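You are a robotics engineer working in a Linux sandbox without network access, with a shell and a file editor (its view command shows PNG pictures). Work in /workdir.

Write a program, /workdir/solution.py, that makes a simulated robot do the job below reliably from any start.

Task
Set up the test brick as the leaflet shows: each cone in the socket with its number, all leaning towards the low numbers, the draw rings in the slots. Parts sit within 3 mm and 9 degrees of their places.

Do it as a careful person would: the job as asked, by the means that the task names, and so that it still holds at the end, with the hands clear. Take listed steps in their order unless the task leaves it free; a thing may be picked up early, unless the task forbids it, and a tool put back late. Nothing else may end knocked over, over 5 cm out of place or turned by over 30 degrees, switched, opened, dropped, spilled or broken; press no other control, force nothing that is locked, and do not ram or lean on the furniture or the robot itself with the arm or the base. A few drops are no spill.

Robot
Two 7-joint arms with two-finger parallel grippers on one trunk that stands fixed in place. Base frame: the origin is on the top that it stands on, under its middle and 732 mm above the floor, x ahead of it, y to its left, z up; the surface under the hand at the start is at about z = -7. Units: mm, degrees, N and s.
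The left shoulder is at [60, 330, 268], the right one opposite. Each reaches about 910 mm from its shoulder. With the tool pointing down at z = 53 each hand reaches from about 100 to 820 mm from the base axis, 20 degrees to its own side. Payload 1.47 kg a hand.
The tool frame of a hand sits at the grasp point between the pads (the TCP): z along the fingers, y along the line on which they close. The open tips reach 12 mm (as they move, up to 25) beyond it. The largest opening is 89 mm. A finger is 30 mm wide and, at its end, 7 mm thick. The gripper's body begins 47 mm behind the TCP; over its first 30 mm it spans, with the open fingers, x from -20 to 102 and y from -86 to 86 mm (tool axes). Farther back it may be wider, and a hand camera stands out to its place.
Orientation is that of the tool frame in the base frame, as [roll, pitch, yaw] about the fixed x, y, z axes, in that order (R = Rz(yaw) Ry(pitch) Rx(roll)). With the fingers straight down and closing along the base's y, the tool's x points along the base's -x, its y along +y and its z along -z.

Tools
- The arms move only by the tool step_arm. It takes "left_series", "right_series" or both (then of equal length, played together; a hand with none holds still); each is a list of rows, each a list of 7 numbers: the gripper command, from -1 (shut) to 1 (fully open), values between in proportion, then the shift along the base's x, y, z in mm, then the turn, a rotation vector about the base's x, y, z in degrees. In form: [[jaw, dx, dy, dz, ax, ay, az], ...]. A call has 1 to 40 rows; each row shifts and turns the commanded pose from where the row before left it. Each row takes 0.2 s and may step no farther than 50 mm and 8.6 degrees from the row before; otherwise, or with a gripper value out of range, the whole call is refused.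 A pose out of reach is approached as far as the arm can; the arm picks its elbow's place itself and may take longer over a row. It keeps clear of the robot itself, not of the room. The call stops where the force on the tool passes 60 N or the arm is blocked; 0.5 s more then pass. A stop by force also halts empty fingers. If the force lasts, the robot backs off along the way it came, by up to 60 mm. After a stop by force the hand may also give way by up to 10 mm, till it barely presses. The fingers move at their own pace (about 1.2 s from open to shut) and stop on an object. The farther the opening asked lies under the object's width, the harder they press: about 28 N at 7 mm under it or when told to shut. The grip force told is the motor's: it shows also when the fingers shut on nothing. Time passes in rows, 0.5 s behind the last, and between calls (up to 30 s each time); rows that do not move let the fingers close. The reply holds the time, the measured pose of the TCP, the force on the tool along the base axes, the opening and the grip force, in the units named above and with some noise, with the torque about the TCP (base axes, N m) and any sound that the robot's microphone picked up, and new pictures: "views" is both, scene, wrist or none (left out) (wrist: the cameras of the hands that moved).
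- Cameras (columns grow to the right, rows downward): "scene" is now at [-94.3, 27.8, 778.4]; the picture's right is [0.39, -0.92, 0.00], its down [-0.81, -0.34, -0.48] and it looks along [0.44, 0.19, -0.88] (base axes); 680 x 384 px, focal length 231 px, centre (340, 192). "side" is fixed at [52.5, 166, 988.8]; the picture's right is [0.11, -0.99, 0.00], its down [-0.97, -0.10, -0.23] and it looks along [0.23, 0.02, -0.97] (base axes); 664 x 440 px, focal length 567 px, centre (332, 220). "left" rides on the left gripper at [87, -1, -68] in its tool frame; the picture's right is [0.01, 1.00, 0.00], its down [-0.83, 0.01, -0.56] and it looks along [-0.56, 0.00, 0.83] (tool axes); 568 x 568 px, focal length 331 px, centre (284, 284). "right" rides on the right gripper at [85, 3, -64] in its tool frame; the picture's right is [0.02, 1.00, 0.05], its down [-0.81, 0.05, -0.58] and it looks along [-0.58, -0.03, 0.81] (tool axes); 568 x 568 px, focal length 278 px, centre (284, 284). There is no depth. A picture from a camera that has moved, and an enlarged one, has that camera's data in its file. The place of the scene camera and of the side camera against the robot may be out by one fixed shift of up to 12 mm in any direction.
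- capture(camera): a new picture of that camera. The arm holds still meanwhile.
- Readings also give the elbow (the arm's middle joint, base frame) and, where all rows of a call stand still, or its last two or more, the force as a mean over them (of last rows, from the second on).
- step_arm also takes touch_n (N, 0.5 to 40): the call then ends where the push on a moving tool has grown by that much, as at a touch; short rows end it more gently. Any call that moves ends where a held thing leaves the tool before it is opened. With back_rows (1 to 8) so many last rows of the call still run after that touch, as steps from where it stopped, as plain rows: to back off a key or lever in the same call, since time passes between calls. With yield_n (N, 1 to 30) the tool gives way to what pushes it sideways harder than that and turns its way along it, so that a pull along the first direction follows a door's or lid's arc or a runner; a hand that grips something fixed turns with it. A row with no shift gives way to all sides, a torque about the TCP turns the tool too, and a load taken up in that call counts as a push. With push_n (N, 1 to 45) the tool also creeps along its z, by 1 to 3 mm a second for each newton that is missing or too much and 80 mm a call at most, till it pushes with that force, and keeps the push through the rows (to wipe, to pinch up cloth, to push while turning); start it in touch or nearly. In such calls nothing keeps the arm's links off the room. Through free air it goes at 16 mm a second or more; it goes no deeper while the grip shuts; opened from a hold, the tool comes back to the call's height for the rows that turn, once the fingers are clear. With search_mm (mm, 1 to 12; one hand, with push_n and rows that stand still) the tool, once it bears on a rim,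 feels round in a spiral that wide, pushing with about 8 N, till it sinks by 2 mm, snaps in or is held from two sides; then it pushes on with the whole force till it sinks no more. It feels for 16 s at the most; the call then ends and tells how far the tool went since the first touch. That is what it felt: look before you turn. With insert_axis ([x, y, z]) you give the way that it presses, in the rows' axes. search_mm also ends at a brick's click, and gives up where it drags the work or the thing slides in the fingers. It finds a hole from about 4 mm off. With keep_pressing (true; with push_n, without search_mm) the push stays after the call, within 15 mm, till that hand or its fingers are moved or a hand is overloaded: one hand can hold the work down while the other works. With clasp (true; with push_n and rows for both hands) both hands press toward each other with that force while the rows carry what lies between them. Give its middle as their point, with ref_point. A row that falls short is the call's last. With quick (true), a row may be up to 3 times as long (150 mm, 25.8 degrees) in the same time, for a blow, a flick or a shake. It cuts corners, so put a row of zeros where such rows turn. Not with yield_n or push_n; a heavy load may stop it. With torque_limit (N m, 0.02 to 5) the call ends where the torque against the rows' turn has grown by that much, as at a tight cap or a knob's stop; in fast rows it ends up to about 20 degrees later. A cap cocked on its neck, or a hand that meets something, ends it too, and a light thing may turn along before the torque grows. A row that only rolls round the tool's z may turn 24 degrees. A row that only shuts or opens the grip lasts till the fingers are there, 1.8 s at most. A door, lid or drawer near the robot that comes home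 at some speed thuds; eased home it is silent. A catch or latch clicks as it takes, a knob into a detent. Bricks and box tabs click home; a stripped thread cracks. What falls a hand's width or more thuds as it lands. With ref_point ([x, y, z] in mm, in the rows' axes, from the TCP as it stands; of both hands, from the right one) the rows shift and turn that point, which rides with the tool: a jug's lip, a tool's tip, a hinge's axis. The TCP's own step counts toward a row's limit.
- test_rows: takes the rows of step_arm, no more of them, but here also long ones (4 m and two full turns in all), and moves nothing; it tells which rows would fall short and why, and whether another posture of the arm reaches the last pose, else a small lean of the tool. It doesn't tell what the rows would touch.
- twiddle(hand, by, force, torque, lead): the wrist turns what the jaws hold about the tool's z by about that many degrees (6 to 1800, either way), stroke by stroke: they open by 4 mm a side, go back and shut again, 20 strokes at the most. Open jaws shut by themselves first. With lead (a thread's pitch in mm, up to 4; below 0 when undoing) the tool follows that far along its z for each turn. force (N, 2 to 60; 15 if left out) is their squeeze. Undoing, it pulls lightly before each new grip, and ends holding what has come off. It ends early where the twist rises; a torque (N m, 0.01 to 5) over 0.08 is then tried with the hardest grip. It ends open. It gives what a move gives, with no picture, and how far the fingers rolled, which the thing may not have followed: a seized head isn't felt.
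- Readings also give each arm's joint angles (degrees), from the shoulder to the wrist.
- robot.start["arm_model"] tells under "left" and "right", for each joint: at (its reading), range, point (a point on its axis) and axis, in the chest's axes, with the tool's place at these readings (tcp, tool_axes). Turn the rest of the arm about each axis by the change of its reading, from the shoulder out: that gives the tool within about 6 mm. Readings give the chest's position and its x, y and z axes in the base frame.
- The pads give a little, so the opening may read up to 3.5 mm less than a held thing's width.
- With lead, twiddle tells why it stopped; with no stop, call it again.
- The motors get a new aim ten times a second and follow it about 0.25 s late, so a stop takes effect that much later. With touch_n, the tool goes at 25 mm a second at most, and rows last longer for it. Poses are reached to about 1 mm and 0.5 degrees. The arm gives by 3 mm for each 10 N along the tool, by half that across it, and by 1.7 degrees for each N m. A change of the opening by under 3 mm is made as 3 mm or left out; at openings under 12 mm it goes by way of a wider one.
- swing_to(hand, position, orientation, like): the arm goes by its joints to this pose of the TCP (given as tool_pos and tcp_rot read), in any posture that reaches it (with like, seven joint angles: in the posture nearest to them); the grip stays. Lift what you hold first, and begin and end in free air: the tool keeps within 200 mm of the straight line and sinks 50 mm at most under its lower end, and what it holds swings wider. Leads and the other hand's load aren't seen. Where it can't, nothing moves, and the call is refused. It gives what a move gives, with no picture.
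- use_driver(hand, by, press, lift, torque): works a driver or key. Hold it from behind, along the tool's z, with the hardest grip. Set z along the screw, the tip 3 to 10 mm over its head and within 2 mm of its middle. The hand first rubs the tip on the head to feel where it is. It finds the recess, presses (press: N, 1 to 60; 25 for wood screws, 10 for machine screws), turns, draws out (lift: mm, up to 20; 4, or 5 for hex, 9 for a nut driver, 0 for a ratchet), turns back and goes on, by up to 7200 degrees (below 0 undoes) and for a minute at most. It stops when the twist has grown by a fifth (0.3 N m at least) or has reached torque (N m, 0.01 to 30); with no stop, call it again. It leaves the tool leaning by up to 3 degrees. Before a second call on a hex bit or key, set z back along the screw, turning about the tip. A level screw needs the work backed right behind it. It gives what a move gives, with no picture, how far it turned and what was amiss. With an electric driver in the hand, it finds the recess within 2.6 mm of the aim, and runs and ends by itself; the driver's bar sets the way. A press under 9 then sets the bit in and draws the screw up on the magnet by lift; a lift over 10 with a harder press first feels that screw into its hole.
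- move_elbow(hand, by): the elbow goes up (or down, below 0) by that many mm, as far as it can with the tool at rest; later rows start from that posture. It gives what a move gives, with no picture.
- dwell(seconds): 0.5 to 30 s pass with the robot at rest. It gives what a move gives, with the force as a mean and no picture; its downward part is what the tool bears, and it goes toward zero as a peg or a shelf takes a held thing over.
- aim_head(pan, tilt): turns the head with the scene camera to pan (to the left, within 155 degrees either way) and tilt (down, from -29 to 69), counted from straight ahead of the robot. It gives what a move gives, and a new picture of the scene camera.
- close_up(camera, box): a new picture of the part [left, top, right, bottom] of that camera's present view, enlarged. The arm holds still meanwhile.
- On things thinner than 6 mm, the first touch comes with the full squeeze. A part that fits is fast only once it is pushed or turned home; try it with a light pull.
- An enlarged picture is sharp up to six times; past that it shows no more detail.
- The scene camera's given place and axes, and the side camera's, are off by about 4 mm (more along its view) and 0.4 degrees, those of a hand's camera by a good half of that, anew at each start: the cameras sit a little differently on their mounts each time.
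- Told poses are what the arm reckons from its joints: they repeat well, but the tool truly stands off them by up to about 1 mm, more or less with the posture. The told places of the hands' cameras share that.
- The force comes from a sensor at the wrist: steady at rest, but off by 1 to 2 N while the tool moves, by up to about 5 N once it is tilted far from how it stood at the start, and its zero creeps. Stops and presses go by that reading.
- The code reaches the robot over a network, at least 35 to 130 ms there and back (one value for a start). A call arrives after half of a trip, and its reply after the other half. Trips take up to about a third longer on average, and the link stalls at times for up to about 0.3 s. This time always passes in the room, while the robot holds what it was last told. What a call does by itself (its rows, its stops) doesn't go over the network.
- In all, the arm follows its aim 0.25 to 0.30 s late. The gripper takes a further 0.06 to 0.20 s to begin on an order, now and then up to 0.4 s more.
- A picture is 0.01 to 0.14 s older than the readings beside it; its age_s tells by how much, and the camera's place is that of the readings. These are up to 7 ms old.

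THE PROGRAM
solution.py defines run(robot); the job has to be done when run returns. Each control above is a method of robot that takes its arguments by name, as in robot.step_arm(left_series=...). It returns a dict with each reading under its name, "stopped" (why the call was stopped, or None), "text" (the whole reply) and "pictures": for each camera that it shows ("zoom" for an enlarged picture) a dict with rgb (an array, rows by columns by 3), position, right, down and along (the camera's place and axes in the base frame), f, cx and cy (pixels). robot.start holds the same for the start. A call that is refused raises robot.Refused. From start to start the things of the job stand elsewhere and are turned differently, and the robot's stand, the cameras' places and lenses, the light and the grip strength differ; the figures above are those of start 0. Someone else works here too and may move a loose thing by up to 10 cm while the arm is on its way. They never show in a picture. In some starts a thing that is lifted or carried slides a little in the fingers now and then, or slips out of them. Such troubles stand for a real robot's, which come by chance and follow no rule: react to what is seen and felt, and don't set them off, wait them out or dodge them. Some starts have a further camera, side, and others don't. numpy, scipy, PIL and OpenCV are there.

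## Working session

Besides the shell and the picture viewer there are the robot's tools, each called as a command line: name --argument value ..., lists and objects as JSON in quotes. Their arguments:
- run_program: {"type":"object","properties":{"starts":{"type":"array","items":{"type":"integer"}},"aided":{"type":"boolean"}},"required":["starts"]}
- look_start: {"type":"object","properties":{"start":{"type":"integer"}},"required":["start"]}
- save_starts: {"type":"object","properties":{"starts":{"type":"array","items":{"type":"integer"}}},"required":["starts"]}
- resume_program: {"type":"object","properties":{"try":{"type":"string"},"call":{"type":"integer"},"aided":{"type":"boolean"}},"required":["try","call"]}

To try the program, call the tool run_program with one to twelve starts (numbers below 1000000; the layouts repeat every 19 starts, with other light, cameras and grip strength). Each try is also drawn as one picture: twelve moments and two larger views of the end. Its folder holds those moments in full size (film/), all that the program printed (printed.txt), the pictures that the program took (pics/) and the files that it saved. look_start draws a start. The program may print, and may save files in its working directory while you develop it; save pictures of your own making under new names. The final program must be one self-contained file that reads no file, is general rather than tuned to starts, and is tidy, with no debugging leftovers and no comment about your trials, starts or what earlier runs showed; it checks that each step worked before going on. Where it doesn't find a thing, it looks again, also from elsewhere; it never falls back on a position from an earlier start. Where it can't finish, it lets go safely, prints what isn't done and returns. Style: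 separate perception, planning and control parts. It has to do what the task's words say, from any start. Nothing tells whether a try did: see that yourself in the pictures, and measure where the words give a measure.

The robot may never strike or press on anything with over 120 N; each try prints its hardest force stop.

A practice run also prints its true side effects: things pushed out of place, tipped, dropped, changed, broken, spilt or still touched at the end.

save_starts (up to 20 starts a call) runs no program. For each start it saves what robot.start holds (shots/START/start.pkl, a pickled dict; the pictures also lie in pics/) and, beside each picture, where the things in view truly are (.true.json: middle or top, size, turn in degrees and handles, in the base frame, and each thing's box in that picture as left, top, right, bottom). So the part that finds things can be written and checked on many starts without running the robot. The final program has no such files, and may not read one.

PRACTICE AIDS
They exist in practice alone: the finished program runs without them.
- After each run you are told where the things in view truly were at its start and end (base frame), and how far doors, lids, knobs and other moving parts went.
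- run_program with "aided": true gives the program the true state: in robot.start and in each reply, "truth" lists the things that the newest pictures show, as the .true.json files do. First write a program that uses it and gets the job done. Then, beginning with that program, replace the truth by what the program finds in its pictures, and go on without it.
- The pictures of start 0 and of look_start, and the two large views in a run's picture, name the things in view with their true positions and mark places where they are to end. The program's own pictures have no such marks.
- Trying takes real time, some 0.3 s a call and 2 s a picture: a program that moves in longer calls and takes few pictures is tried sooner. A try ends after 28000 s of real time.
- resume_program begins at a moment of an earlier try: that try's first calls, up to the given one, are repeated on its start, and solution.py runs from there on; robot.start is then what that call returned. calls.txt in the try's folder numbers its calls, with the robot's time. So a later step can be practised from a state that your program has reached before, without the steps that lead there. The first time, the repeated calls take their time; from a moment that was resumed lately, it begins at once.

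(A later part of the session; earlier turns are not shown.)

View /workdir/v/a.png

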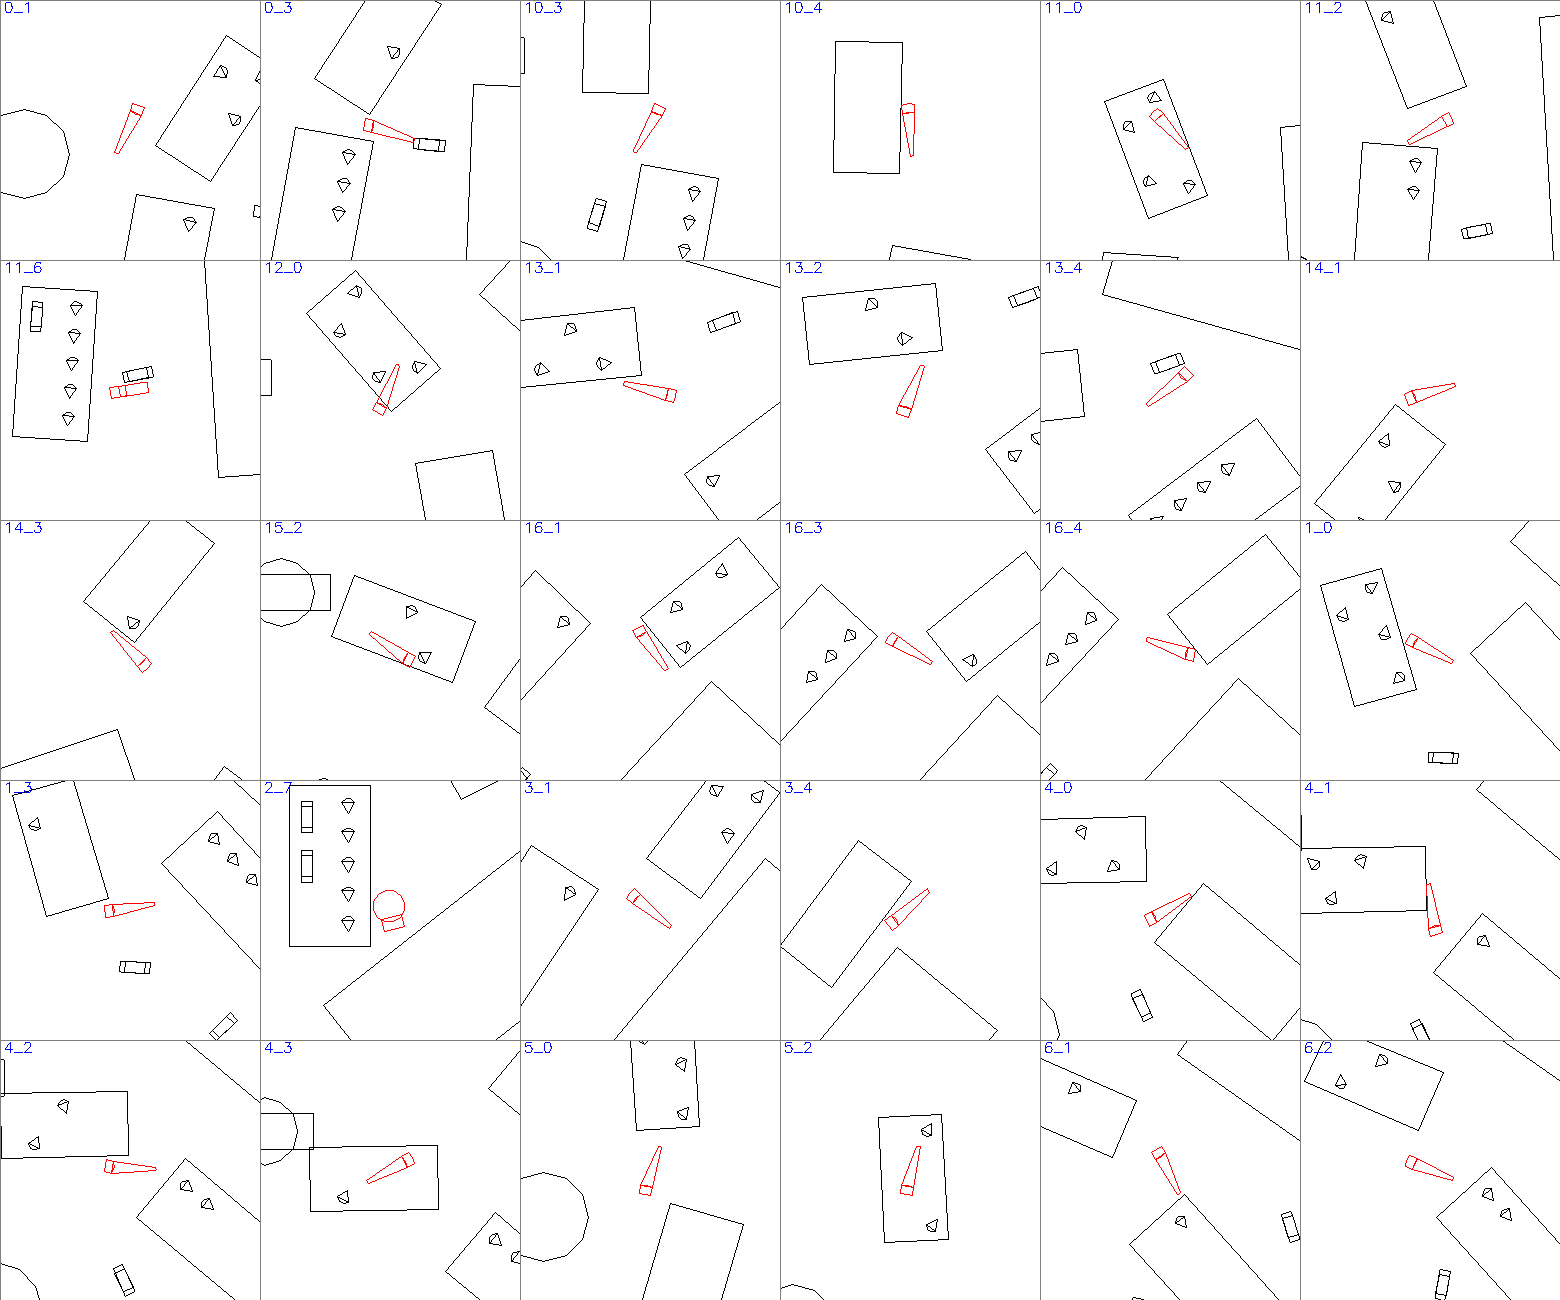

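```bash
cd /workdir && ls && wc -l src/*.py && cat src/a_geometry.py src/b_models.py
```

```text
a.txt
b.txt
bench.pkl
bench0.pkl
bench1.pkl
build.sh
cal0.pkl
dev.py
devtail.py
e1.py
e2.py
e3.py
e4.py
e5.py
e6.py
e7.py
e8.py
e9.py
ev.py
exp_lib.py
f.sh
lib.py
mont.py
odd.py
pics
replay.py
runs
shots
show.py
solution.py
src
src_v1
src_v2
st.py
start0
sub.py
t1.py
t10.py
t11.py
t12.py
t13.py
t14.py
t15.py
t16.py
t17.py
t18.py
t19.py
t2.py
t20.py
t21.py
t22.py
t23.py
t24.py
t25.py
t26.py
t27.py
t28.py
t29.py
t3.py
t30.py
t31.py
t32.py
t33.py
t34.py
t35.py
t36.py
t37.py
t38.py
t39.py
t4.py
t40.py
t41.py
t5.py
t6.py
t7.py
t8.py
t9.py
v
   198 src/a_geometry.py
   285 src/b_models.py
   211 src/c_vision.py
   333 src/d_finding.py
   140 src/e_world.py
   295 src/f_planning.py
   191 src/g_control.py
   480 src/h_job.py
  2133 total
"""Sets five firing cones and three draw rings into a test brick.

Units are mm, degrees and N; poses are 4 x 4 matrices in the base frame.
The parts of this file: geometry, models, perception, planning, control, the job.
"""
import collections
import contextlib
import itertools

import cv2
import numpy as np
from scipy.optimize import linear_sum_assignment
from scipy.spatial import ConvexHull
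from scipy.spatial.transform import Rotation

# ======================================================================================
# Geometry
# ======================================================================================

X, Y, Z = np.eye(3)


def unit(v):
    v = np.asarray(v, float)
    return v / np.maximum(np.linalg.norm(v, axis=-1, keepdims=True), 1e-12)


def length(v):
    return float(np.linalg.norm(v))


def make_pose(axes, origin=(0, 0, 0)):
    pose = np.eye(4)
    pose[:3, :3] = axes
    pose[:3, 3] = origin
    return pose


def shift(v):
    return make_pose(np.eye(3), v)


def turn(rotvec):
    return make_pose(cv2.Rodrigues(np.radians(np.asarray(rotvec, float)))[0])


def scaling(factor):
    return np.diag([factor, factor, factor, 1.0])


def size_of(pose):
    return length(pose[:3, 0])


def squared(pose):
    """The pose with unit axes at exact right angles."""
    axes = Rotation.from_matrix(pose[:3, :3] / size_of(pose)).as_matrix()
    return make_pose(axes, pose[:3, 3])


def upright(origin, yaw):
    return shift(origin) @ turn(Z * yaw)


def apply(pose, points):
    return np.asarray(points, float) @ pose[:3, :3].T + pose[:3, 3]


def inverse(pose):
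    return np.linalg.inv(pose)


def heading(v):
    return float(np.degrees(np.arctan2(v[1], v[0])))


def wrap(angle):
    return (angle + 180.0) % 360.0 - 180.0


def angle_between(a, b):
    return float(np.degrees(np.arccos(np.clip(unit(a) @ unit(b), -1, 1))))


def difference(a, b):
    """The shift and the rotation vector, in base axes, that lead from pose a to pose b."""
    spin = Rotation.from_matrix(b[:3, :3] @ a[:3, :3].T).as_rotvec(degrees=True)
    return b[:3, 3] - a[:3, 3], spin


def gap(a, b):
    """Distance and angle between two poses."""
    return tuple(length(d) for d in difference(a, b))


def is_near(a, b, distance, angle):
    return bool(np.all(np.less(gap(squared(a), squared(b)), (distance, angle))))


def between(a, b, share):
    return nudged(a, np.concatenate(difference(a, b)) * share)


def nudged(pose, x, frame=None):
    """The pose shifted by x[:3] and turned by x[3:6] in a frame (base axes at its origin)."""
    frame = shift(pose[:3, 3]) if frame is None else frame
    return frame @ shift(x[:3]) @ turn(x[3:6]) @ inverse(frame) @ pose


def circle(radius, count, first=0.0):
    angles = np.radians(first + np.arange(count) * 360.0 / count)
    return radius * np.stack([np.cos(angles), np.sin(angles), 0 * angles], 1)


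def rectangle(width, depth):
    return np.array([[-1, -1, 0], [1, -1, 0], [1, 1, 0], [-1, 1, 0]]) * [width / 2, depth / 2, 0]


class Solid:
    """A convex body: its corners, its faces (normal . p <= offset) and its edges."""

    def __init__(self, corners):
        self.corners = np.asarray(corners, float)
        hull = ConvexHull(self.corners)
        planes, face_of = np.unique(np.round(hull.equations, 6) + 0.0, axis=0, return_inverse=True)
        self.normals, self.offsets = planes[:, :3], -planes[:, 3]
        self.edges = []
        for i, (simplex, neighbours) in enumerate(zip(hull.simplices, hull.neighbors)):
            for k, j in enumerate(neighbours):
                first, second = self.normals[face_of[i]], self.normals[face_of[j]]
                if i < j and first @ second < 0.99999:
                    self.edges.append((*self.corners[np.delete(simplex, k)], first, second))
        between = [np.linspace(a, b, min(int(length(b - a) / 8) + 2, 8))[1:-1]
                   for a, b, _, _ in self.edges]
        self.skeleton = np.vstack([self.corners, *between])

    @staticmethod
    def box(x, y, z):
        return Solid(list(itertools.product(x, y, z)))

    @staticmethod
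    def pillar(radius, bottom, top):
        return Solid(np.vstack([circle(radius, 12) + bottom, circle(radius, 12) + top]))

    def distance(self, points):
        """A lower bound of each point's distance; negative inside."""
        return (points @ self.normals.T - self.offsets).max(-1)

    def entry(self, eye, points, grow):
        """Where each ray from the eye enters the body (1 is at the point); inf if it misses."""
        room = self.offsets + grow - self.normals @ eye
        rate = (points - eye) @ self.normals.T
        rate[np.abs(rate) < 1e-9] = 1e-9
        crossing = room / rate
        enter = np.where(rate < 0, crossing, 0.0).max(1).clip(0)
        leave = np.where(rate > 0, crossing, np.inf).min(1)
        return np.where(enter < leave, enter, np.inf)


class Shape:
    """A body of convex solids, with points along all lines that may show in a picture.

    `rims` are further closed lines, as (corners, normal of the face they lie on); they run
    anticlockwise about that normal and bound a hole or a dark print.
    """

    def __init__(self, solids, rims=(), spacing=1.0):
        self.solids, self.rims = solids, rims
        self.corners = np.vstack([s.corners for s in solids])
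        self.middle = (self.corners.min(0) + self.corners.max(0)) / 2
        lines = [(a, b, m, n, unit(m + n)) for s in solids for a, b, m, n in s.edges]
        edge_count = len(lines)
        for corners, normal in rims:
            for a, b in zip(corners, np.roll(corners, -1, 0)):
                lines.append((a, b, normal, normal, unit(np.cross(normal, b - a))))
        rows, on_rim = [], []
        for index, (a, b, m, n, out) in enumerate(lines):
            count = max(1, round(length(b - a) / spacing))
            for t in (np.arange(count) + 0.5) / count:
                rows.append((a + t * (b - a), unit(b - a), m, n, out))
                on_rim.append(index >= edge_count)
        self.points, self.along, self.face_a, self.face_b, self.out = np.array(rows).swapaxes(0, 1)
        self.on_rim = np.array(on_rim)
        self.sharp = self.on_rim | ((self.face_a * self.face_b).sum(1) < 0.6)

    def placed(self, pose):
        return [(solid, pose) for solid in self.solids]

    def lines_seen(self, eye):
        """Indices of the points that show from the eye, and which of them are on the outline."""
        sight = eye - self.points
        a, b = (sight * self.face_a).sum(1) > 0, (sight * self.face_b).sum(1) > 0
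        index = np.flatnonzero((a != b) | (a & self.sharp))
        points = self.points[index]
        first = np.min([s.entry(eye, points, -0.05) for s in self.solids], 0)
        joined = np.sum([s.distance(points) < 0.05 for s in self.solids], 0) > 1
        shows = self.on_rim[index] | ((first > 1) & ~joined)
        return index[shows], ((a != b)[index] & np.isinf(first))[shows]


# ======================================================================================
# Models. The kit's sizes are nominal; one common scale factor is measured at each start.
# ======================================================================================

BRICK_SIZE = (228.0, 113.6, 31.7)
SOCKETS = [np.array([41.8 * k - 1.9, 25.7, 0.0]) for k in range(-2, 3)]
SLOTS = [np.array([69.6 * k, -32.9, 0.0]) for k in range(-1, 2)]
SOCKET_DEPTH, SLOT_DEPTH = 10.0, 10.0
CHAMFER = ((1.42, 0.0), (0.42, 1.55))  # The play and the depth at its upper and lower edge.

HOLDER_SIZE = (189.0, 95.5, 18.0)
HOLES = [np.array([x, y, 0.0]) for x, y in
         ((-72, 26), (0, 26), (72, 26), (-44, -26), (44, -26))]
HOLE_RADIUS, HOLE_DEPTH = 11.75, 10.0
HOLDER_FLAT = np.array([0, -20, 0.0])

CONE_HEIGHT, CONE_FOOT, CONE_LEAN = 74.2, 11.8, 8.8
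CONE_RADIUS, CONE_TIP_RADIUS = 10.38, 3.2
CONE_TAPER = 1.5 * (CONE_RADIUS - CONE_TIP_RADIUS) / (CONE_HEIGHT - CONE_FOOT)

RING_RADIUS, RING_BORE, RING_WIDTH, RING_AXLE = 21.9, 15.9, 15.1, 33.2
RING_FOOT = (29.9, 16.0, 18.0)

# How a part's tone differs from the bench's: pink, yellow, green, blue, white; brick red.
CONE_TINTS = {8: (0.45, 0.3, -0.08), 9: (0.3, 0.0, 0.65), 10: (0.2, -0.45, -0.03),
              11: (0.1, -0.33, -0.68), 12: (0.6, -0.07, -0.15)}
RING_TINT = (0.0, 0.5, 0.2)


def brick_shape():
    """Origin in the middle of the top; the numbers rise along x."""
    x, y, z = BRICK_SIZE
    body = Solid.box((-x / 2, x / 2), (-y / 2, y / 2), (-z, 0))
    rims = []
    for play, depth in CHAMFER:
        rims += [circle(CONE_RADIUS + 2 * play, 3) + p - depth * Z for p in SOCKETS]
        rims += [rectangle(*np.add(RING_FOOT[:2], 2 * play)) + p - depth * Z for p in SLOTS]
    return Shape([body], [(rim, Z) for rim in rims], 2.0)


def holder_shape():
    """Origin in the middle of the top."""
    x, y, z = HOLDER_SIZE
    body = Solid.box((-x / 2, x / 2), (-y / 2, y / 2), (-z, 0))
    return Shape([body], [(circle(HOLE_RADIUS, 24) + p, Z) for p in HOLES], 3.0)


def cone_section(height):
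    rise = np.clip((height - CONE_FOOT) / (CONE_HEIGHT - CONE_FOOT), 0, 1)
    radius = CONE_RADIUS + rise * (CONE_TIP_RADIUS - CONE_RADIUS)
    return circle(radius, 3) + [-CONE_LEAN * rise, 0, height]


def cone_shape():
    """Origin in the middle of the sole; the cone leans towards -x."""
    sole, waist, tip = (cone_section(h) for h in (0, CONE_FOOT, CONE_HEIGHT))
    return Shape([Solid(np.vstack([sole, waist])), Solid(np.vstack([waist, tip]))], spacing=0.8)


def ring_shape(bevel=1.6):
    """Origin in the middle of the sole; the ring's axis lies along y."""
    def hoop(radius, y):
        return circle(radius, 36)[:, [0, 2, 1]] + [0, y, RING_AXLE]

    half = RING_WIDTH / 2
    disc = Solid(np.vstack([hoop(RING_RADIUS - bevel, -half), hoop(RING_RADIUS, bevel - half),
                            hoop(RING_RADIUS, half - bevel), hoop(RING_RADIUS - bevel, half)]))
    x, y, z = RING_FOOT
    foot = Solid.box((-x / 2, x / 2), (-y / 2, y / 2), (0, z))
    bores = [(hoop(RING_BORE, -half), -Y), (hoop(RING_BORE, half)[::-1], Y)]
    return Shape([disc, foot], bores, 1.2)


def resting(shape, down):
    """The shape lying on z = 0, on that face of its hull which points most nearly `down`."""
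    hull = Solid(shape.corners)
    face = np.argmax(hull.normals @ down)
    normal = hull.normals[face]
    return shift(Z * hull.offsets[face]) @ turn(unit(np.cross(normal, -Z)) * angle_between(normal, -Z))


BRICK, HOLDER, CONE, RING = brick_shape(), holder_shape(), cone_shape(), ring_shape()
RESTS = {CONE: [resting(CONE, d) for d in (-Z, [-1, 0, -0.07], [5, 8.66, 1.3], [5, -8.66, 1.3])],
         RING: [resting(RING, d) for d in (-Z, Y, [1, 0, -0.22])]}
SYMMETRY = {CONE: (0,), RING: (0, 180)}
# Frames on the blocks' edges, away from the holes, with x pointing outwards.
BRINKS = {block: [turn(Z * side) @ shift([block.corners.max(0)[side % 180 // 90], along, 0])
                  for side, along in places]
          for block, places in (
              (HOLDER, ((0, -20), (90, -36), (90, 36), (180, 20), (270, -78), (270, 0), (270, 78))),
              (BRICK, ((0, -5), (180, 5), (270, -100), (270, -35), (270, 35), (270, 100))))}
CONE_BED = 32.0  # A lying cone that rests with so much of its length does not tip.
BOUNDS = {CONE: CONE.solids,
          RING: [Solid([(x, y, z + RING_AXLE) for x, z, _ in circle(RING_RADIUS + 0.5, 12)
                        for y in (-RING_WIDTH / 2, RING_WIDTH / 2)]), RING.solids[1]]}

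HANDS = ("left", "right")
FULL_OPENING, RELEASE, STRAIGHT_ELBOW = 88.8, 10.0, 30.0
PAD_WIDTH, PAD_THICKNESS, PAD_LENGTH = 32.0, 7.0, 41.0
FINGER = [
    Solid.box((-PAD_WIDTH / 2, PAD_WIDTH / 2), (0, PAD_THICKNESS), (-PAD_LENGTH, 0)),
    Solid.box((-9, 9), (PAD_THICKNESS, 14.5), (-45, -8)),
    Solid([(x, y, z) for x in (-14, 14) for y, z in
           ((1, -41), (16, -41), (52, -66), (48, -84), (4, -84))]),
]
PALM = [
    Solid([(x, y, z) for y in (-53, 53) for x, z in
           ((-21, -47), (31, -47), (-38, -130), (38, -130), (-38, -165), (38, -165))]),
    Solid.box((-59, -30), (-17, 17), (-124, -80)),
    Solid([(x, y, z) for y in (-18, 18) for x, z in
           ((76, -78), (98, -60), (113, -86), (92, -104), (36, -130), (36, -114))]),
]


def tip_reach(opening):
    """How far the fingertips stand beyond the TCP; they swing on 55 mm links."""
    return float(np.sqrt(55.0 ** 2 - (opening / 2 - 9.0) ** 2) - 30.0)


def finger_poses(opening):
    return [turn(Z * side) @ shift([0, opening / 2, tip_reach(opening)]) for side in (0, 180)]


def gripper_solids(tool, opening):
    fingers = [(solid, tool @ pose) for pose in finger_poses(opening) for solid in FINGER]
    return fingers + [(solid, tool) for solid in PALM]


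def open_fingers_shape():
    """The ends of the fully open fingers, as a hand camera sees them."""
    tip, inner = 12.0, FULL_OPENING / 2

    def plate(half, sides, short, radius):
        outline = [(half - radius + x, tip - short - radius + z)
                   for x, z in circle(radius, 16)[:5, :2]] + [(half, tip - 34)]
        return Solid([(sign * x, y, z) for x, z in outline for sign in (1, -1) for y in sides])

    layers = ((14.25, (0, 2), 1.5, 2.1), (16, (2, 7), 0, 4.25), (8.5, (7, 13.5), 6.6, 8.1))
    shape = Shape([plate(half, sign * (inner + np.array(sides)), short, radius)
                   for sign in (1, -1) for half, sides, short, radius in layers])
    shape.sharp[:] = False
    return shape


OPEN_FINGERS = open_fingers_shape()
KNUCKLES = Solid.box((-17, 17), (-90, 90), (-60, -17))

# The leaflet is a board that leans back towards +y, on a prop.
SHEET = np.array([[-205, -94, 0], [205, -94, 0], [205, 55, 259], [-205, 55, 259]], float)
LEAFLET = Shape([Solid(np.vstack([SHEET, SHEET + [0, 1.6, -1.2]]))], spacing=8.0)
LEAFLET_STAND = Solid(np.vstack([SHEET, [[-205, 100, 0], [205, 100, 0]]]))
BALL = Solid(unit([p for p in itertools.product((-1, 0, 1), repeat=3) if any(p)]))
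TOP = Solid.box((-2000, 2000), (-2000, 2000), (-500, 0))
LEDGE = 20.0  # The wall is at least this far behind anything that stands on the bench.
WALL = Solid.box((-2000, 2000), (0, 900), (-500, 2000))
COLUMN = Solid.pillar(64, [0, 0, -20], [0, 0, 320])
MAST = [Solid.pillar(48, [0, 0, -20], [0, 0, 85]), Solid.pillar(21, [0, 0, 120], [-165, 0, 700]),
        Solid([(x, side * y, z) for x, y in ((-110, 26), (70, 26), (71, 25))
               for side in (1, -1) for z in (90, 121)])]


def camera_pose(picture):
    axes = np.stack([picture[k] for k in ("right", "down", "along")], 1)
    return squared(make_pose(axes, picture["position"]))


class Arm:
    """One arm: its kinematics, its camera, and its state at the latest reading."""

    def __init__(self, name, start):
        self.name = name
        told = start["arm_model"][name]
        chest = make_pose(np.array(start["chest axes"]).T, start["chest position"])
        self.home = np.array(told["at"])
        self.low, self.high = np.array(told["range"]).T
        self.points = apply(chest, told["point"])
        self.axes = unit(np.array(told["axis"]) @ chest[:3, :3].T)
        self.home_tool = squared(chest @ make_pose(np.array(told["tool_axes"]).T, told["tcp"]))
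        self.shoulder = self.points[0]
        self.cross = np.cross(np.eye(3), self.axes[:, None])
        self.read(start)
        self.camera = inverse(self.tool) @ camera_pose(start["pictures"][name])
        self.correction = None
        self.part = self.hold = self.hold_opening = None
        self.tried = []

    def read(self, reply):
        axes = Rotation.from_euler("xyz", reply[self.name + "_tcp_rot"], degrees=True).as_matrix()
        self.tool = make_pose(axes, reply[self.name + "_tool_pos"])
        self.joints = np.array(reply[self.name + "_joint angles"], float)
        self.opening = min(reply[self.name + "_opening"], FULL_OPENING)
        self.force = np.array(reply[self.name + "_ft_force"], float)

    def forward(self, joints):
        """The tool's pose, and a point on each joint's axis with its direction."""
        angles = np.radians(joints - self.home)[:, None, None]
        moves = np.tile(np.eye(4), (7, 1, 1))
        moves[:, :3, :3] += (np.sin(angles) * self.cross
                             + (1 - np.cos(angles)) * self.cross @ self.cross)
        moves[:, :3, 3] = self.points - np.einsum("nij,nj->ni", moves[:, :3, :3], self.points)
        for k in range(1, 7):
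            moves[k] = moves[k - 1] @ moves[k]
        points = np.einsum("nij,nj->ni", moves[:, :3, :3], self.points) + moves[:, :3, 3]
        return moves[6] @ self.home_tool, points, np.einsum("nij,nj->ni", moves[:, :3, :3], self.axes)

    def stance(self, pose):
        """A tool pose as bearing, reach, height, two tilts and a twist, seen from the shoulder."""
        offset = pose[:3, 3] - self.shoulder
        local = turn(-Z * heading(offset)) @ pose
        tilt = unit(np.cross(-Z, local[:3, 2])) * angle_between(-Z, local[:3, 2])
        twist = heading((turn(-tilt) @ local)[:3, 0])
        return np.array([heading(offset), length(offset[:2]), pose[2, 3], *tilt[:2], twist])

    def present_stance(self):
        """The stance of the tool now, with the twist wound the way that the last joint is."""
        stance, wound = self.stance(self.tool), -self.joints[6] * self.axes[0, 2]
        stance[5] = wound + wrap(stance[5] - wound)
        return stance

    def pose(self, stance):
        bearing, reach, height, roll, pitch, twist = stance
        return (upright(self.shoulder * [1, 1, 0], bearing) @ shift([reach, 0, height])
                @ turn([roll, pitch, 0]) @ turn(Z * twist) @ turn(X * 180))

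    def track(self, joints, goal, swivel=1.0):
        """The joint angles after the least motion that brings the tool to the goal, or None.

        A small `swivel` keeps the elbow from swinging sideways unless it has to.
        """
        for _ in range(16):
            tool, points, axes = self.forward(joints)
            spin = cv2.Rodrigues(goal[:3, :3] @ tool[:3, :3].T)[0][:, 0]
            miss = np.concatenate([(goal[:3, 3] - tool[:3, 3]) / 300, spin])
            if length(miss) < 0.004:
                return joints
            slopes = np.vstack([np.cross(axes, tool[:3, 3] - points).T / 300, axes.T])
            ease = np.array([1, 1, swivel, 1, 1, 1, 1])
            for _ in range(3):
                damped = (slopes * ease) @ slopes.T + 3e-4 * np.eye(6)
                step = np.degrees(ease * (slopes.T @ np.linalg.solve(damped, miss)))
                blocked = (joints >= self.high) & (step > 0) | (joints <= self.low) & (step < 0)
                if not blocked.any():
                    break
                ease = ease * ~blocked
            joints = np.clip(joints + step / max(1, np.abs(step).max() / 25), self.low, self.high)
        return None

    def posture(self, goal):
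        """Joint angles that bring the tool to the goal with the elbow as high as may be, or None."""
        bearing, *_, twist = self.stance(goal) * self.axes[0, 2]
        upright_elbow = self.track(np.array([bearing, 0, 0, 100, 0, 80, -twist]), goal, 0.0)
        if upright_elbow is not None or length(apply(goal, -250 * Z) - self.shoulder) > 740:
            return upright_elbow
        return self.track(np.array([bearing + 20, -30, -20, 150, -10, 60, -0.9 * twist]), goal)

    def spheres(self, joints):
        """Centres and radii of spheres that cover the arm, from the shoulder to the wrist."""
        tool, points, axes = self.forward(joints)
        shoulder, upper, elbow, wrist = points[1:5]
        crook = wrist + axes[4] * ((elbow - wrist) @ axes[4])
        chain = [shoulder, elbow, crook, wrist, apply(tool, [0, 0, -265]), apply(tool, [0, 0, -165])]
        links = list(zip(chain, chain[1:], (6, 2, 8, 2, 3), (54, 52, 48, 44, 41)))
        out = axes * np.sign(self.shoulder[1])
        links += [(shoulder, shoulder - 75 * out[1], 1, 56),
                  (shoulder - 75 * out[1], (shoulder + upper) / 2 - 30 * out[1], 2, 54),
                  (elbow, elbow + 80 * out[3], 1, 54),
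                  (elbow + 80 * out[3], 0.6 * crook + 0.4 * wrist + 70 * out[3], 3, 50),
                  (0.4 * crook + 0.6 * wrist, wrist + 70 * out[5], 2, 42)]
        rows = np.array([(*(a + (b - a) * (k + 1) / count), radius)
                         for a, b, count, radius in links for k in range(count)])
        return rows[:, :3], rows[:, 3]

    def load(self):
        """The solids of the part in the hand, in tool axes."""
        return [] if self.part is None else self.part.solids(self.hold)

    def column(self):
        return COLUMN, shift(self.shoulder * [1, 1, 0])

    def solids(self):
        """The arm as it stands, without the hand."""
        balls = zip(*self.spheres(self.joints))
        return [self.column()] + [(BALL, shift(c) @ scaling(1.1 * r)) for c, r in balls]
```

```bash
cd /workdir && cat src/e_world.py src/f_planning.py
```

```text
# ======================================================================================
# What is known about the bench
# ======================================================================================

class Part:
    """A cone or a ring. `pose` is None while it is not known to rest anywhere."""

    def __init__(self, name, shape, seats, tint):
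        self.name, self.shape, self.seats, self.tint = name, shape, seats, np.float32(tint)
        self.pose = self.carrier = self.last_seen = None

    def middle(self):
        return apply(self.pose, self.shape.middle)

    def solids(self, pose):
        return [(solid, pose) for solid in BOUNDS[self.shape]]


class World:
    def __init__(self, leaflet, bench, arms):
        self.leaflet, self.bench, self.arms = leaflet, bench, arms
        depths = [apply(inverse(bench) @ leaflet, LEAFLET_STAND.corners)[:, 1] + LEDGE]
        for centres, radii in (arm.spheres(arm.joints) for arm in arms):
            depths.append(apply(inverse(bench), centres)[:, 1] + radii)
        self.wall = bench @ shift(Y * np.concatenate(depths).max())
        self.table, self.scale = TABLE_GUESS, 1.0
        self.blocks = {}
        self.cones = [Part(f"cone {number}", CONE, [socket - SOCKET_DEPTH * Z], tint)
                      for socket, (number, tint) in zip(SOCKETS, CONE_TINTS.items())]
        self.rings = [Part(f"ring {k + 1}", RING, SLOTS - SLOT_DEPTH * Z, RING_TINT)
                      for k in range(len(SLOTS))]
        self.parts = self.cones + self.rings

    def area(self):
        """A frame in the middle of the bench's top, in front of the leaflet."""
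        return self.bench @ shift([0, -250, self.table - self.bench[2, 3]])

    def spots(self):
        """Places where there is work to do."""
        spots = [part.middle() for part in self.parts if part.pose is not None]
        for pose in self.blocks.values():
            spots += list(apply(pose, [-80 * X, 80 * X]))
        return spots + [self.area()[:3, 3]]

    def gauge(self, brick):
        """Takes the bench's height and the kit's size from the brick's measured pose."""
        scale = size_of(brick)
        table = brick[2, 3] - scale * BRICK_SIZE[2]
        rise, growth = shift(Z * (table - self.table)), scaling(scale / self.scale)
        for part in self.parts:
            if part.pose is not None:
                part.pose = rise @ part.pose @ growth
        holder = self.blocks[HOLDER] @ growth
        holder[2, 3] = table + scale * HOLDER_SIZE[2]
        self.table, self.scale, self.blocks = table, scale, {BRICK: brick, HOLDER: holder}

    def beyond(self, shape, point):
        """How far a point lies outside a block's outline, seen from above."""
        return (np.abs(apply(inverse(self.blocks[shape]), point)) - shape.corners.max(0))[:2].max()

    def block_under(self, part, pose):
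        centre = apply(pose, part.shape.corners.mean(0))
        return next((shape for shape in self.blocks if self.beyond(shape, centre) < 0), None)

    def place(self, part, pose):
        """Notes where a part rests, and in which block; the pose is None if it is unknown."""
        part.pose, part.carrier = pose, None
        if pose is not None:
            part.carrier, part.last_seen = self.block_under(part, pose), part.middle()

    def is_taken(self, part, pose):
        """Whether another part is known to be at about this pose."""
        return any(length(other.middle() - apply(pose, part.shape.middle)) < 22
                   for other in self.parts if other is not part and other.pose is not None)

    def move_block(self, shape, pose):
        """Notes a block's new pose; what stands in it goes along."""
        motion = pose @ inverse(self.blocks.get(shape, pose))
        self.blocks[shape] = pose
        for part in self.parts:
            if part.carrier is shape:
                self.place(part, motion @ part.pose)

    def free_poses(self, part, block, seats, yaws):
        poses = [self.blocks[block] @ upright(seat, yaw) for seat in seats for yaw in yaws]
        return [pose for pose in poses if not self.is_taken(part, pose)]

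    def goals(self, part):
        """The poses in which a part sits right; a ring may take any free slot, either way round."""
        return self.free_poses(part, BRICK, part.seats, SYMMETRY[part.shape])

    def stages(self, part):
        """Poses in or on the holder in which a part can be left standing, to be taken afresh."""
        seats = HOLES - HOLE_DEPTH * Z if part.shape is CONE else [HOLDER_FLAT]
        return self.free_poses(part, HOLDER, seats, range(0, 360, 30))

    def perches(self, part, pose):
        """Poses on the blocks for a part that lies; a cone's tip juts out, to be gripped."""
        rests = [rest @ turn(Z * yaw) for rest in RESTS[part.shape][1:] for yaw in SYMMETRY[part.shape]]
        rest = min(rests, key=lambda rest: angle_between(rest[2, :3], pose[2, :3]))
        if part.shape is RING:
            rest = shift(apply(rest, RING.middle) * [-1, -1, 0]) @ rest
            return [stage @ rest for stage in self.stages(part)]
        rest = upright(-CONE_BED * X, -heading(rest[:3, 2])) @ rest
        return [self.blocks[block] @ brink @ rest for block in BRINKS for brink in BRINKS[block]]

    def is_set(self, part):
        """Whether a part sits in its place, well within what the task allows."""
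        return part.pose is not None and any(
            length(apply(goal, part.shape.middle) - part.middle()) < 2.3
            and gap(squared(goal), squared(part.pose))[1] < 7.5 for goal in self.goals(part))

    def rests(self, shape, point):
        """The ways in which a part may lie near a point: on the bench, on a block or in its holes."""
        ways, on_bench = [], True
        for block, pose in self.blocks.items():
            if self.beyond(block, point) < 35:
                ways += [(pose[2, 3], rest) for rest in RESTS[shape]]
                ways.append((pose[2, 3] - SOCKET_DEPTH * self.scale, np.eye(4)))
                on_bench &= self.beyond(block, point) > -35
        ways += [(self.table, rest) for rest in RESTS[shape] if on_bench]
        return [shift(Z * level) @ scaling(self.scale) @ rest for level, rest in ways]

    def solids(self, *without):
        """The loose things, as (solid, pose) pairs."""
        pairs = [(LEAFLET_STAND, self.leaflet)]
        for shape, pose in self.blocks.items():
            if shape not in without:
                pairs += shape.placed(pose)
        for part in self.parts:
            if part.pose is not None and part not in without:
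                pairs += part.solids(part.pose)
        return pairs

    def screens(self, *without):
        """What may hide a thing from a camera: the loose things and those in the hands."""
        return self.solids(*without) + [(solid, arm.tool @ pose) for arm in self.arms
                                        if arm.part not in without for solid, pose in arm.load()]


# ======================================================================================
# Planning
# ======================================================================================

CRUISE = 150.0
PITCHES = (0, 12, -12, 25, -25, 36, -36, 46, -46, 56, -56, 68, -68)
Pinch = collections.namedtuple("Pinch", "point closing width depth cost")
Grip = collections.namedtuple("Grip", "tool width cost grazing", defaults=[False])
Route = collections.namedtuple("Route", "path joints")
Transfer = collections.namedtuple("Transfer", "cost arm grip opening goal")


class Bodies:
    """Some (solid, pose) pairs, prepared for measuring distances to each of them."""

    def __init__(self, pairs):
        points = [apply(pose, solid.skeleton) for solid, pose in pairs]
        normals = [unit(solid.normals @ pose[:3, :3].T) for solid, pose in pairs]
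        self.offsets = np.concatenate([(p @ n.T).max(0) for p, n in zip(points, normals)])
        self.points, self.normals = np.vstack(points), np.vstack(normals)
        self.first_point, self.first_face = (np.cumsum([0] + [len(a) for a in arrays[:-1]])
                                             for arrays in (points, normals))

    def distances(self, points):
        """A table of bodies by points."""
        heights = self.normals @ points.T - self.offsets[:, None]
        return np.array([rows.max(0) for rows in np.split(heights, self.first_face[1:])])

    def gaps(self, other, pose):
        """Each body's distance from the other bodies at that pose."""
        there = self.distances(apply(pose, other.points)).min(1)
        back = other.distances(apply(inverse(pose), self.points)).min(0)
        return np.minimum(there, np.minimum.reduceat(back, self.first_point))


def hand_bodies(opening, load=()):
    return Bodies(gripper_solids(np.eye(4), min(opening, FULL_OPENING)) + list(load))


def pad_frame(point, closing):
    """A frame at the point with y along the closing axis, and z as nearly down as may be."""
    level = unit(np.cross(Z, closing))
    return make_pose(np.stack([level, closing, np.cross(level, closing)], 1), point)


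def pinches(shape, pose):
    """Where a part can be pinched: a cone between a face and the edge opposite; a ring across."""
    if shape is CONE:
        for (height, cost), edge in itertools.product(((39, 0), (48, 4)), range(3)):
            low, high = (np.roll(apply(pose, cone_section(height + up)), edge, 0) for up in (-5, 5))
            closing = unit(np.cross(high[1] - low[1], low[2] - low[1]))
            across = (low[1] - low[0]) @ closing
            yield Pinch(low[0] + closing * across / 2, closing, abs(across), 0, cost)
    else:
        axle, size = apply(pose, Z * RING_AXLE), size_of(pose)
        yield Pinch(axle, unit(pose[:3, 1]), RING_WIDTH * size, 8, 0)
        for roll, cost in ((0, 3), (20, 6), (-20, 6)):
            yield Pinch(axle, unit((pose @ turn(Y * roll))[:3, 0]), 2 * RING_RADIUS * size, 9, cost)
        yield Pinch(apply(pose, RING.middle), unit(pose[:3, 2]), (RING_AXLE + RING_RADIUS) * size, 9, 6)


def grips_for(shape, pose):
    """Grips from above.

    Where a ring lies too low for more, the pads take it with their corners. A cone that lies
    flat offers only its two ends, to fingers that graze what it lies on.
    """
    outline = apply(pose, shape.corners)
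    floor = outline[:, 2].min() + 2.2
    for pinch, sign, pitch in itertools.product(pinches(shape, pose), (1, -1), PITCHES):
        if abs(pinch.closing[2]) > 0.65:
            continue
        tips = pad_frame(pinch.point, sign * pinch.closing) @ turn(Y * pitch) @ shift(Z * pinch.depth)
        corners = apply(tips, rectangle(PAD_WIDTH, pinch.width + RELEASE + 2 * PAD_THICKNESS))
        if shape is RING and corners[:, 2].min() < floor:
            corner = apply(tips, -np.sign(pitch) * X * PAD_WIDTH / 2)
            tips = shift([*(pinch.point - corner)[:2], floor - corners[:, 2].min()]) @ tips
        yield Grip(tips @ shift(-Z * tip_reach(pinch.width)), pinch.width,
                   pinch.cost + (pitch / 22) ** 2 + 0.3 * (pitch < 0))
    if shape is CONE and abs(pose[2, 2]) < 0.35:
        axis, tip = unit(pose[:3, 2] * [1, 1, 0]), apply(pose, cone_section(CONE_HEIGHT))
        width = np.ptp(outline @ axis)
        middle = [*(tip.mean(0) - axis * width / 2)[:2], tip[:, 2].min() + 0.5]
        for sign, aside in itertools.product((1, -1), (0, 9, -9)):
            tool = pad_frame(middle, sign * axis) @ shift([aside, 0, -tip_reach(width)])
            yield Grip(tool, width, 8 + abs(aside) / 9, grazing=middle[2] < floor)


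def is_resting(shape, pose):
    """Whether a part stands or lies flat on one of its faces."""
    return any(angle_between((pose @ turn(Z * yaw))[2, :3], rest[2, :3]) < 0.1
               for rest in RESTS[shape] for yaw in SYMMETRY[shape])


def hover(tool, shape, pose):
    """The tool drawn back and up, in the plane of its pads, till they are just above a part."""
    tips = apply(tool, [[x, 0, tip_reach(20)] for x in (-PAD_WIDTH / 2, PAD_WIDTH / 2)])
    rise = apply(pose, shape.corners)[:, 2].max() + 12 - tips[:, 2].min()
    way_out = Z - tool[2, 1] * tool[:3, 1] - tool[:3, 2]
    return shift(way_out * rise / way_out[2]) @ tool


class Planner:
    """Plans for one arm, among the things as they are known now; `alone` leaves out the other."""

    def __init__(self, world, arm, other, without=(), alone=False):
        self.world, self.arm, self.other_shoulder, self.alone = world, arm, other.shoulder, alone
        loose = world.solids(*without)
        own = [arm.column(), other.column()] + [(solid, np.eye(4)) for solid in MAST]
        self.screens = own + [(WALL, world.wall), loose[0]]
        self.things = Bodies(self.screens + [(TOP, world.area())] + loose[1:])
        self.doubts = np.array([3] * len(own) + [15, 20] + [0] * len(loose))
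        centres, radii = other.spheres(other.joints)
        self.other = (np.vstack([centres, apply(other.tool, [[0, 0, -40], [30, 0, -100]])]),
                      np.append(radii, [85, 90]))

    def room(self, hand, tool, joints):
        """The room to spare from each obstacle."""
        centres, radii = self.arm.spheres(joints)
        arm_gaps = (self.things.distances(centres) - radii).min(1) - 8
        arm_gaps[0] = np.inf
        gaps = np.minimum(self.things.gaps(hand, tool), arm_gaps) - self.doubts
        if self.alone:
            return gaps
        others, other_radii = self.other
        apart = np.minimum((np.linalg.norm(others[:, None] - centres, axis=2) - radii).min(1),
                           hand.distances(apply(inverse(tool), others)).min(0))
        return np.append(gaps, (apart - other_radii).min() - 25)

    def strain(self, hand, tools, least=2.0):
        """A cost for passing through these poses; infinite if one is out of reach or too tight."""
        joints, cost = self.arm.posture(tools[0]), 0.0
        for tool in tools:
            joints = None if joints is None else self.arm.track(joints, tool)
            if joints is None or joints[3] < STRAIGHT_ELBOW or joints[1] < -85:
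                return np.inf
            room = self.room(hand, tool, joints)
            if np.any(room < least):
                return np.inf
            spare = np.minimum(joints - self.arm.low, self.arm.high - joints).min()
            awkward = (10 / (spare + 5) + (12 / max(abs(joints[5]), 5)) ** 2 + (joints[2] / 50) ** 2
                       + (joints[4] / 100) ** 2 + (STRAIGHT_ELBOW / joints[3]) ** 4)
            cost = max(cost, 8 / (max(room.min(), 0) + 1) + awkward)
        return cost

    def raised(self, hand, tool, level=CRUISE):
        """The tool lifted till the hand and its load are above all that stands in the kit."""
        lowest = apply(tool, hand.points)[:, 2].min()
        return shift(Z * max(0.0, self.world.table + level - lowest)) @ tool

    def leg(self, start, end):
        """Poses between two stances, a row apart."""
        change = np.abs(end - start)
        sweep = np.radians(change[0]) * max(start[1], end[1])
        spin = abs(end[0] + end[5] - start[0] - start[5]) + length(change[3:5])
        count = int(max(length([sweep, *change[1:3]]) / 40, spin / 7.5)) + 1
        return [self.arm.pose(stance) for stance in np.linspace(start, end, count + 1)]

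    def rehearse(self, hand, joints, path, needed):
        """The joint angles at the end of a path; None if it lacks the needed room or reach."""
        for tool in path:
            joints = self.arm.track(joints, tool)
            if joints is None or np.any(self.room(hand, tool, joints) < needed):
                return None
        return joints

    def routes(self, hand, goal, tries):
        """Paths that go up, across and down again without touching anything."""
        start, joints = self.arm.tool, self.arm.joints
        ends = [self.room(hand, start, joints)]
        if (arrival := self.arm.posture(goal)) is not None:
            ends.append(self.room(hand, goal, arrival))
        needed = np.min(ends, 0)
        needed = np.minimum(np.minimum(needed / 2, needed - 1), 12)
        first, last = self.arm.present_stance(), self.arm.stance(goal)
        up, over = first.copy(), last.copy()
        up[2], over[2] = (self.raised(hand, tool)[2, 3] for tool in (start, goal))
        detours = itertools.product((0, 60, 130, 220), (0, -70, 70, -160), (0, -70, 70, -160))
        for rise, *bulges in sorted(detours, key=lambda d: np.abs(d).sum())[:tries]:
            middle = [stance + [0, bulge, 0, 0, 0, 0] for stance, bulge in zip((up, over), bulges)]
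            for stance in middle:
                stance[2] = max(stance[2] + rise / 3, min(up[2], over[2]) + rise)
            stances = [first, *middle, last]
            path = [pose for a, b in zip(stances, stances[1:]) if length(b - a) > 0.5
                    for pose in self.leg(a, b)][1:-1] + [goal]
            if (end := self.rehearse(hand, joints, path, needed)) is not None:
                yield Route(path, end)

    def straightening(self, hand):
        """Postures by which an elbow that has sagged sideways comes up, as far as there is room."""
        arm, best = self.arm, self.arm.posture(self.arm.tool)
        if best is None or np.abs(best - arm.joints)[:3].max() < 25:
            return []
        best[6] = np.clip(arm.joints[6] + wrap(best[6] - arm.joints[6]), arm.low[6], arm.high[6])
        needed = np.minimum(self.room(hand, arm.forward(arm.joints)[0], arm.joints) - 3, 20)
        postures = [arm.joints]
        for guess in np.linspace(arm.joints, best, int(np.abs(best - arm.joints).max() / 45) + 2)[1:]:
            joints = arm.track(guess, arm.tool)
            if joints is None or any(np.any(self.room(hand, arm.forward(passing)[0], passing) < needed)
                                     for passing in np.linspace(postures[-1], joints, 6)):
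                break
            postures.append(joints)
        return postures[1:]

    def effort(self, tool):
        change = self.arm.stance(tool) - self.arm.present_stance()
        return length(change / [60, 400, 400, 90, 90, 180])

    def sees(self, tool, target, margin=8):
        sight = np.linspace(apply(tool, self.arm.camera[:3, 3]), target, 30)[:-3]
        return self.things.distances(sight)[:len(self.screens)].min() > margin

    def viewpoints(self, hand, target, distance, unlike=()):
        """Tool poses from which the hand camera sees a point, from another side than `unlike`."""
        options, ahead = [], 27.0
        slants = {30: 0, 18: 1.0, 42: 1.5, -22: 2.0, -34: 2.5}
        for side, slant, far in itertools.product(range(0, 360, 20), slants, (1, 1.3, 1.7)):
            aim = self.arm.camera[:3, 3] + apply(turn(-Y * ahead), Z * distance * far)
            tool = upright(target, side) @ turn(Y * (slant - ahead)) @ turn(X * 180) @ shift(-aim)
            eye = apply(tool, self.arm.camera[:3, 3])
            alike = sum(max(0, 50 - angle_between(eye - target, e - target)) for e in unlike)
            twist = abs(self.arm.stance(tool)[5])
            cost = slants[slant] + 5 * (far - 1) + alike / 6 + self.effort(tool) + (twist / 140) ** 4
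            options.append((cost, tool))
        for _, tool in sorted(options, key=lambda option: option[0]):
            if (self.sees(tool, target, margin=15) and gap(tool, self.raised(hand, tool))[0] == 0
                    and self.strain(hand, [tool], least=12) < 4):
                yield tool

    def parking_places(self, hand):
        """Poses that keep the arm away from where the other one may work, the best first."""
        busy = np.vstack([np.linspace(spot + 380 * Z, end, 5) for spot in self.world.spots()
                          for end in (spot + 100 * Z, self.other_shoulder + 250 * Z)])
        bearings = np.arange(-80, 151, 5) * np.sign(self.arm.shoulder[1])
        stretches = [*itertools.product((300, 400, 500), (330, 450), (0,)),
                     (600, 520, -45), (700, 450, -45)]
        twists = (0, self.arm.present_stance()[5].clip(-150, 150))
        options = []
        for bearing, (reach, height, pitch), twist in itertools.product(bearings, stretches, twists):
            tool = self.arm.pose([bearing, reach, height, 0, pitch, twist])
            palm, wrist = apply(tool, [-60 * Z, -250 * Z])
            limb = np.array([palm, wrist, (wrist + self.arm.shoulder + 290 * Z) / 2])
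            away = np.linalg.norm(busy[:, None] - limb, axis=2).min(0).clip(0, 330)
            options.append((self.effort(tool) - (away.min() + away.mean()) / 60, bearing // 15, tool))
        least = np.minimum(5, self.room(hand, self.arm.tool, self.arm.joints) + 8)
        offered = collections.Counter()
        for _, sector, tool in sorted(options, key=lambda option: option[0]):
            if offered[sector] < 4 and self.strain(hand, [tool], least) < np.inf:
                offered[sector] += 1
                yield tool

    def visit_cost(self, part, pose, tool, width, opening, least=2.0):
        """The cost of the open hand's way to a part at this pose, and of lifting it from there."""
        if angle_between(tool[:3, 2], -Z) > 82:
            return np.inf
        empty = hand_bodies(opening)
        if self.things.distances(apply(tool, empty.points)).min() < least:
            return np.inf
        full = hand_bodies(width, part.solids(inverse(tool) @ pose))
        above, lifted = hover(tool, part.shape, pose), self.raised(full, tool)
        cost = self.strain(empty, [tool, between(tool, above, 0.5), above, self.raised(empty, above)], least)
        if cost == np.inf:
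            return cost
        blind = not all(self.sees(place, pose[:3, 3]) for place in (tool, above))
        lift = [shift(Z * 25) @ tool, shift(Z * 55) @ tool, lifted]
        repeats = sum(is_near(tool, earlier, 15, 8) for earlier in self.arm.tried)
        return cost + 8 * blind + 3 * repeats + 0.3 * self.strain(full, lift, least)

    def delivery(self, goals):
        """The goal to which the part in the hand is best brought as it is held, or None."""
        arm = self.arm
        costs = [self.visit_cost(arm.part, goal, goal @ inverse(arm.hold), arm.opening,
                                 arm.opening + RELEASE, least=0.0) for goal in goals]
        return goals[np.argmin(costs)] if min(costs, default=np.inf) < np.inf else None

    def transfers(self, part, pose, goals):
        """The ways to take a part that rests at this pose to one of the goals, the best first."""
        found = []
        for grip in sorted(grips_for(part.shape, pose), key=lambda grip: grip.cost):
            if len(found) > 5 and grip.cost > min(transfer.cost for transfer in found):
                break
            openings = np.minimum([grip.width + 20, grip.width + 10], FULL_OPENING)
            taking, opening = min(
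                (extra + self.visit_cost(part, pose, grip.tool, grip.width, opening), opening)
                for extra, opening in zip((0, 0.7), openings))
            for goal in goals if taking < np.inf else ():
                tool = goal @ inverse(pose) @ grip.tool
                setting = self.visit_cost(part, goal, tool, grip.width, grip.width + RELEASE)
                swing = abs(self.arm.stance(tool)[5] - self.arm.stance(grip.tool)[5])
                cost = grip.cost + taking + setting + swing / 300 + 0.3 * self.effort(grip.tool)
                if cost < np.inf:
                    found.append(Transfer(cost, self.arm, grip, opening, goal))
        return sorted(found, key=lambda transfer: transfer.cost)
```

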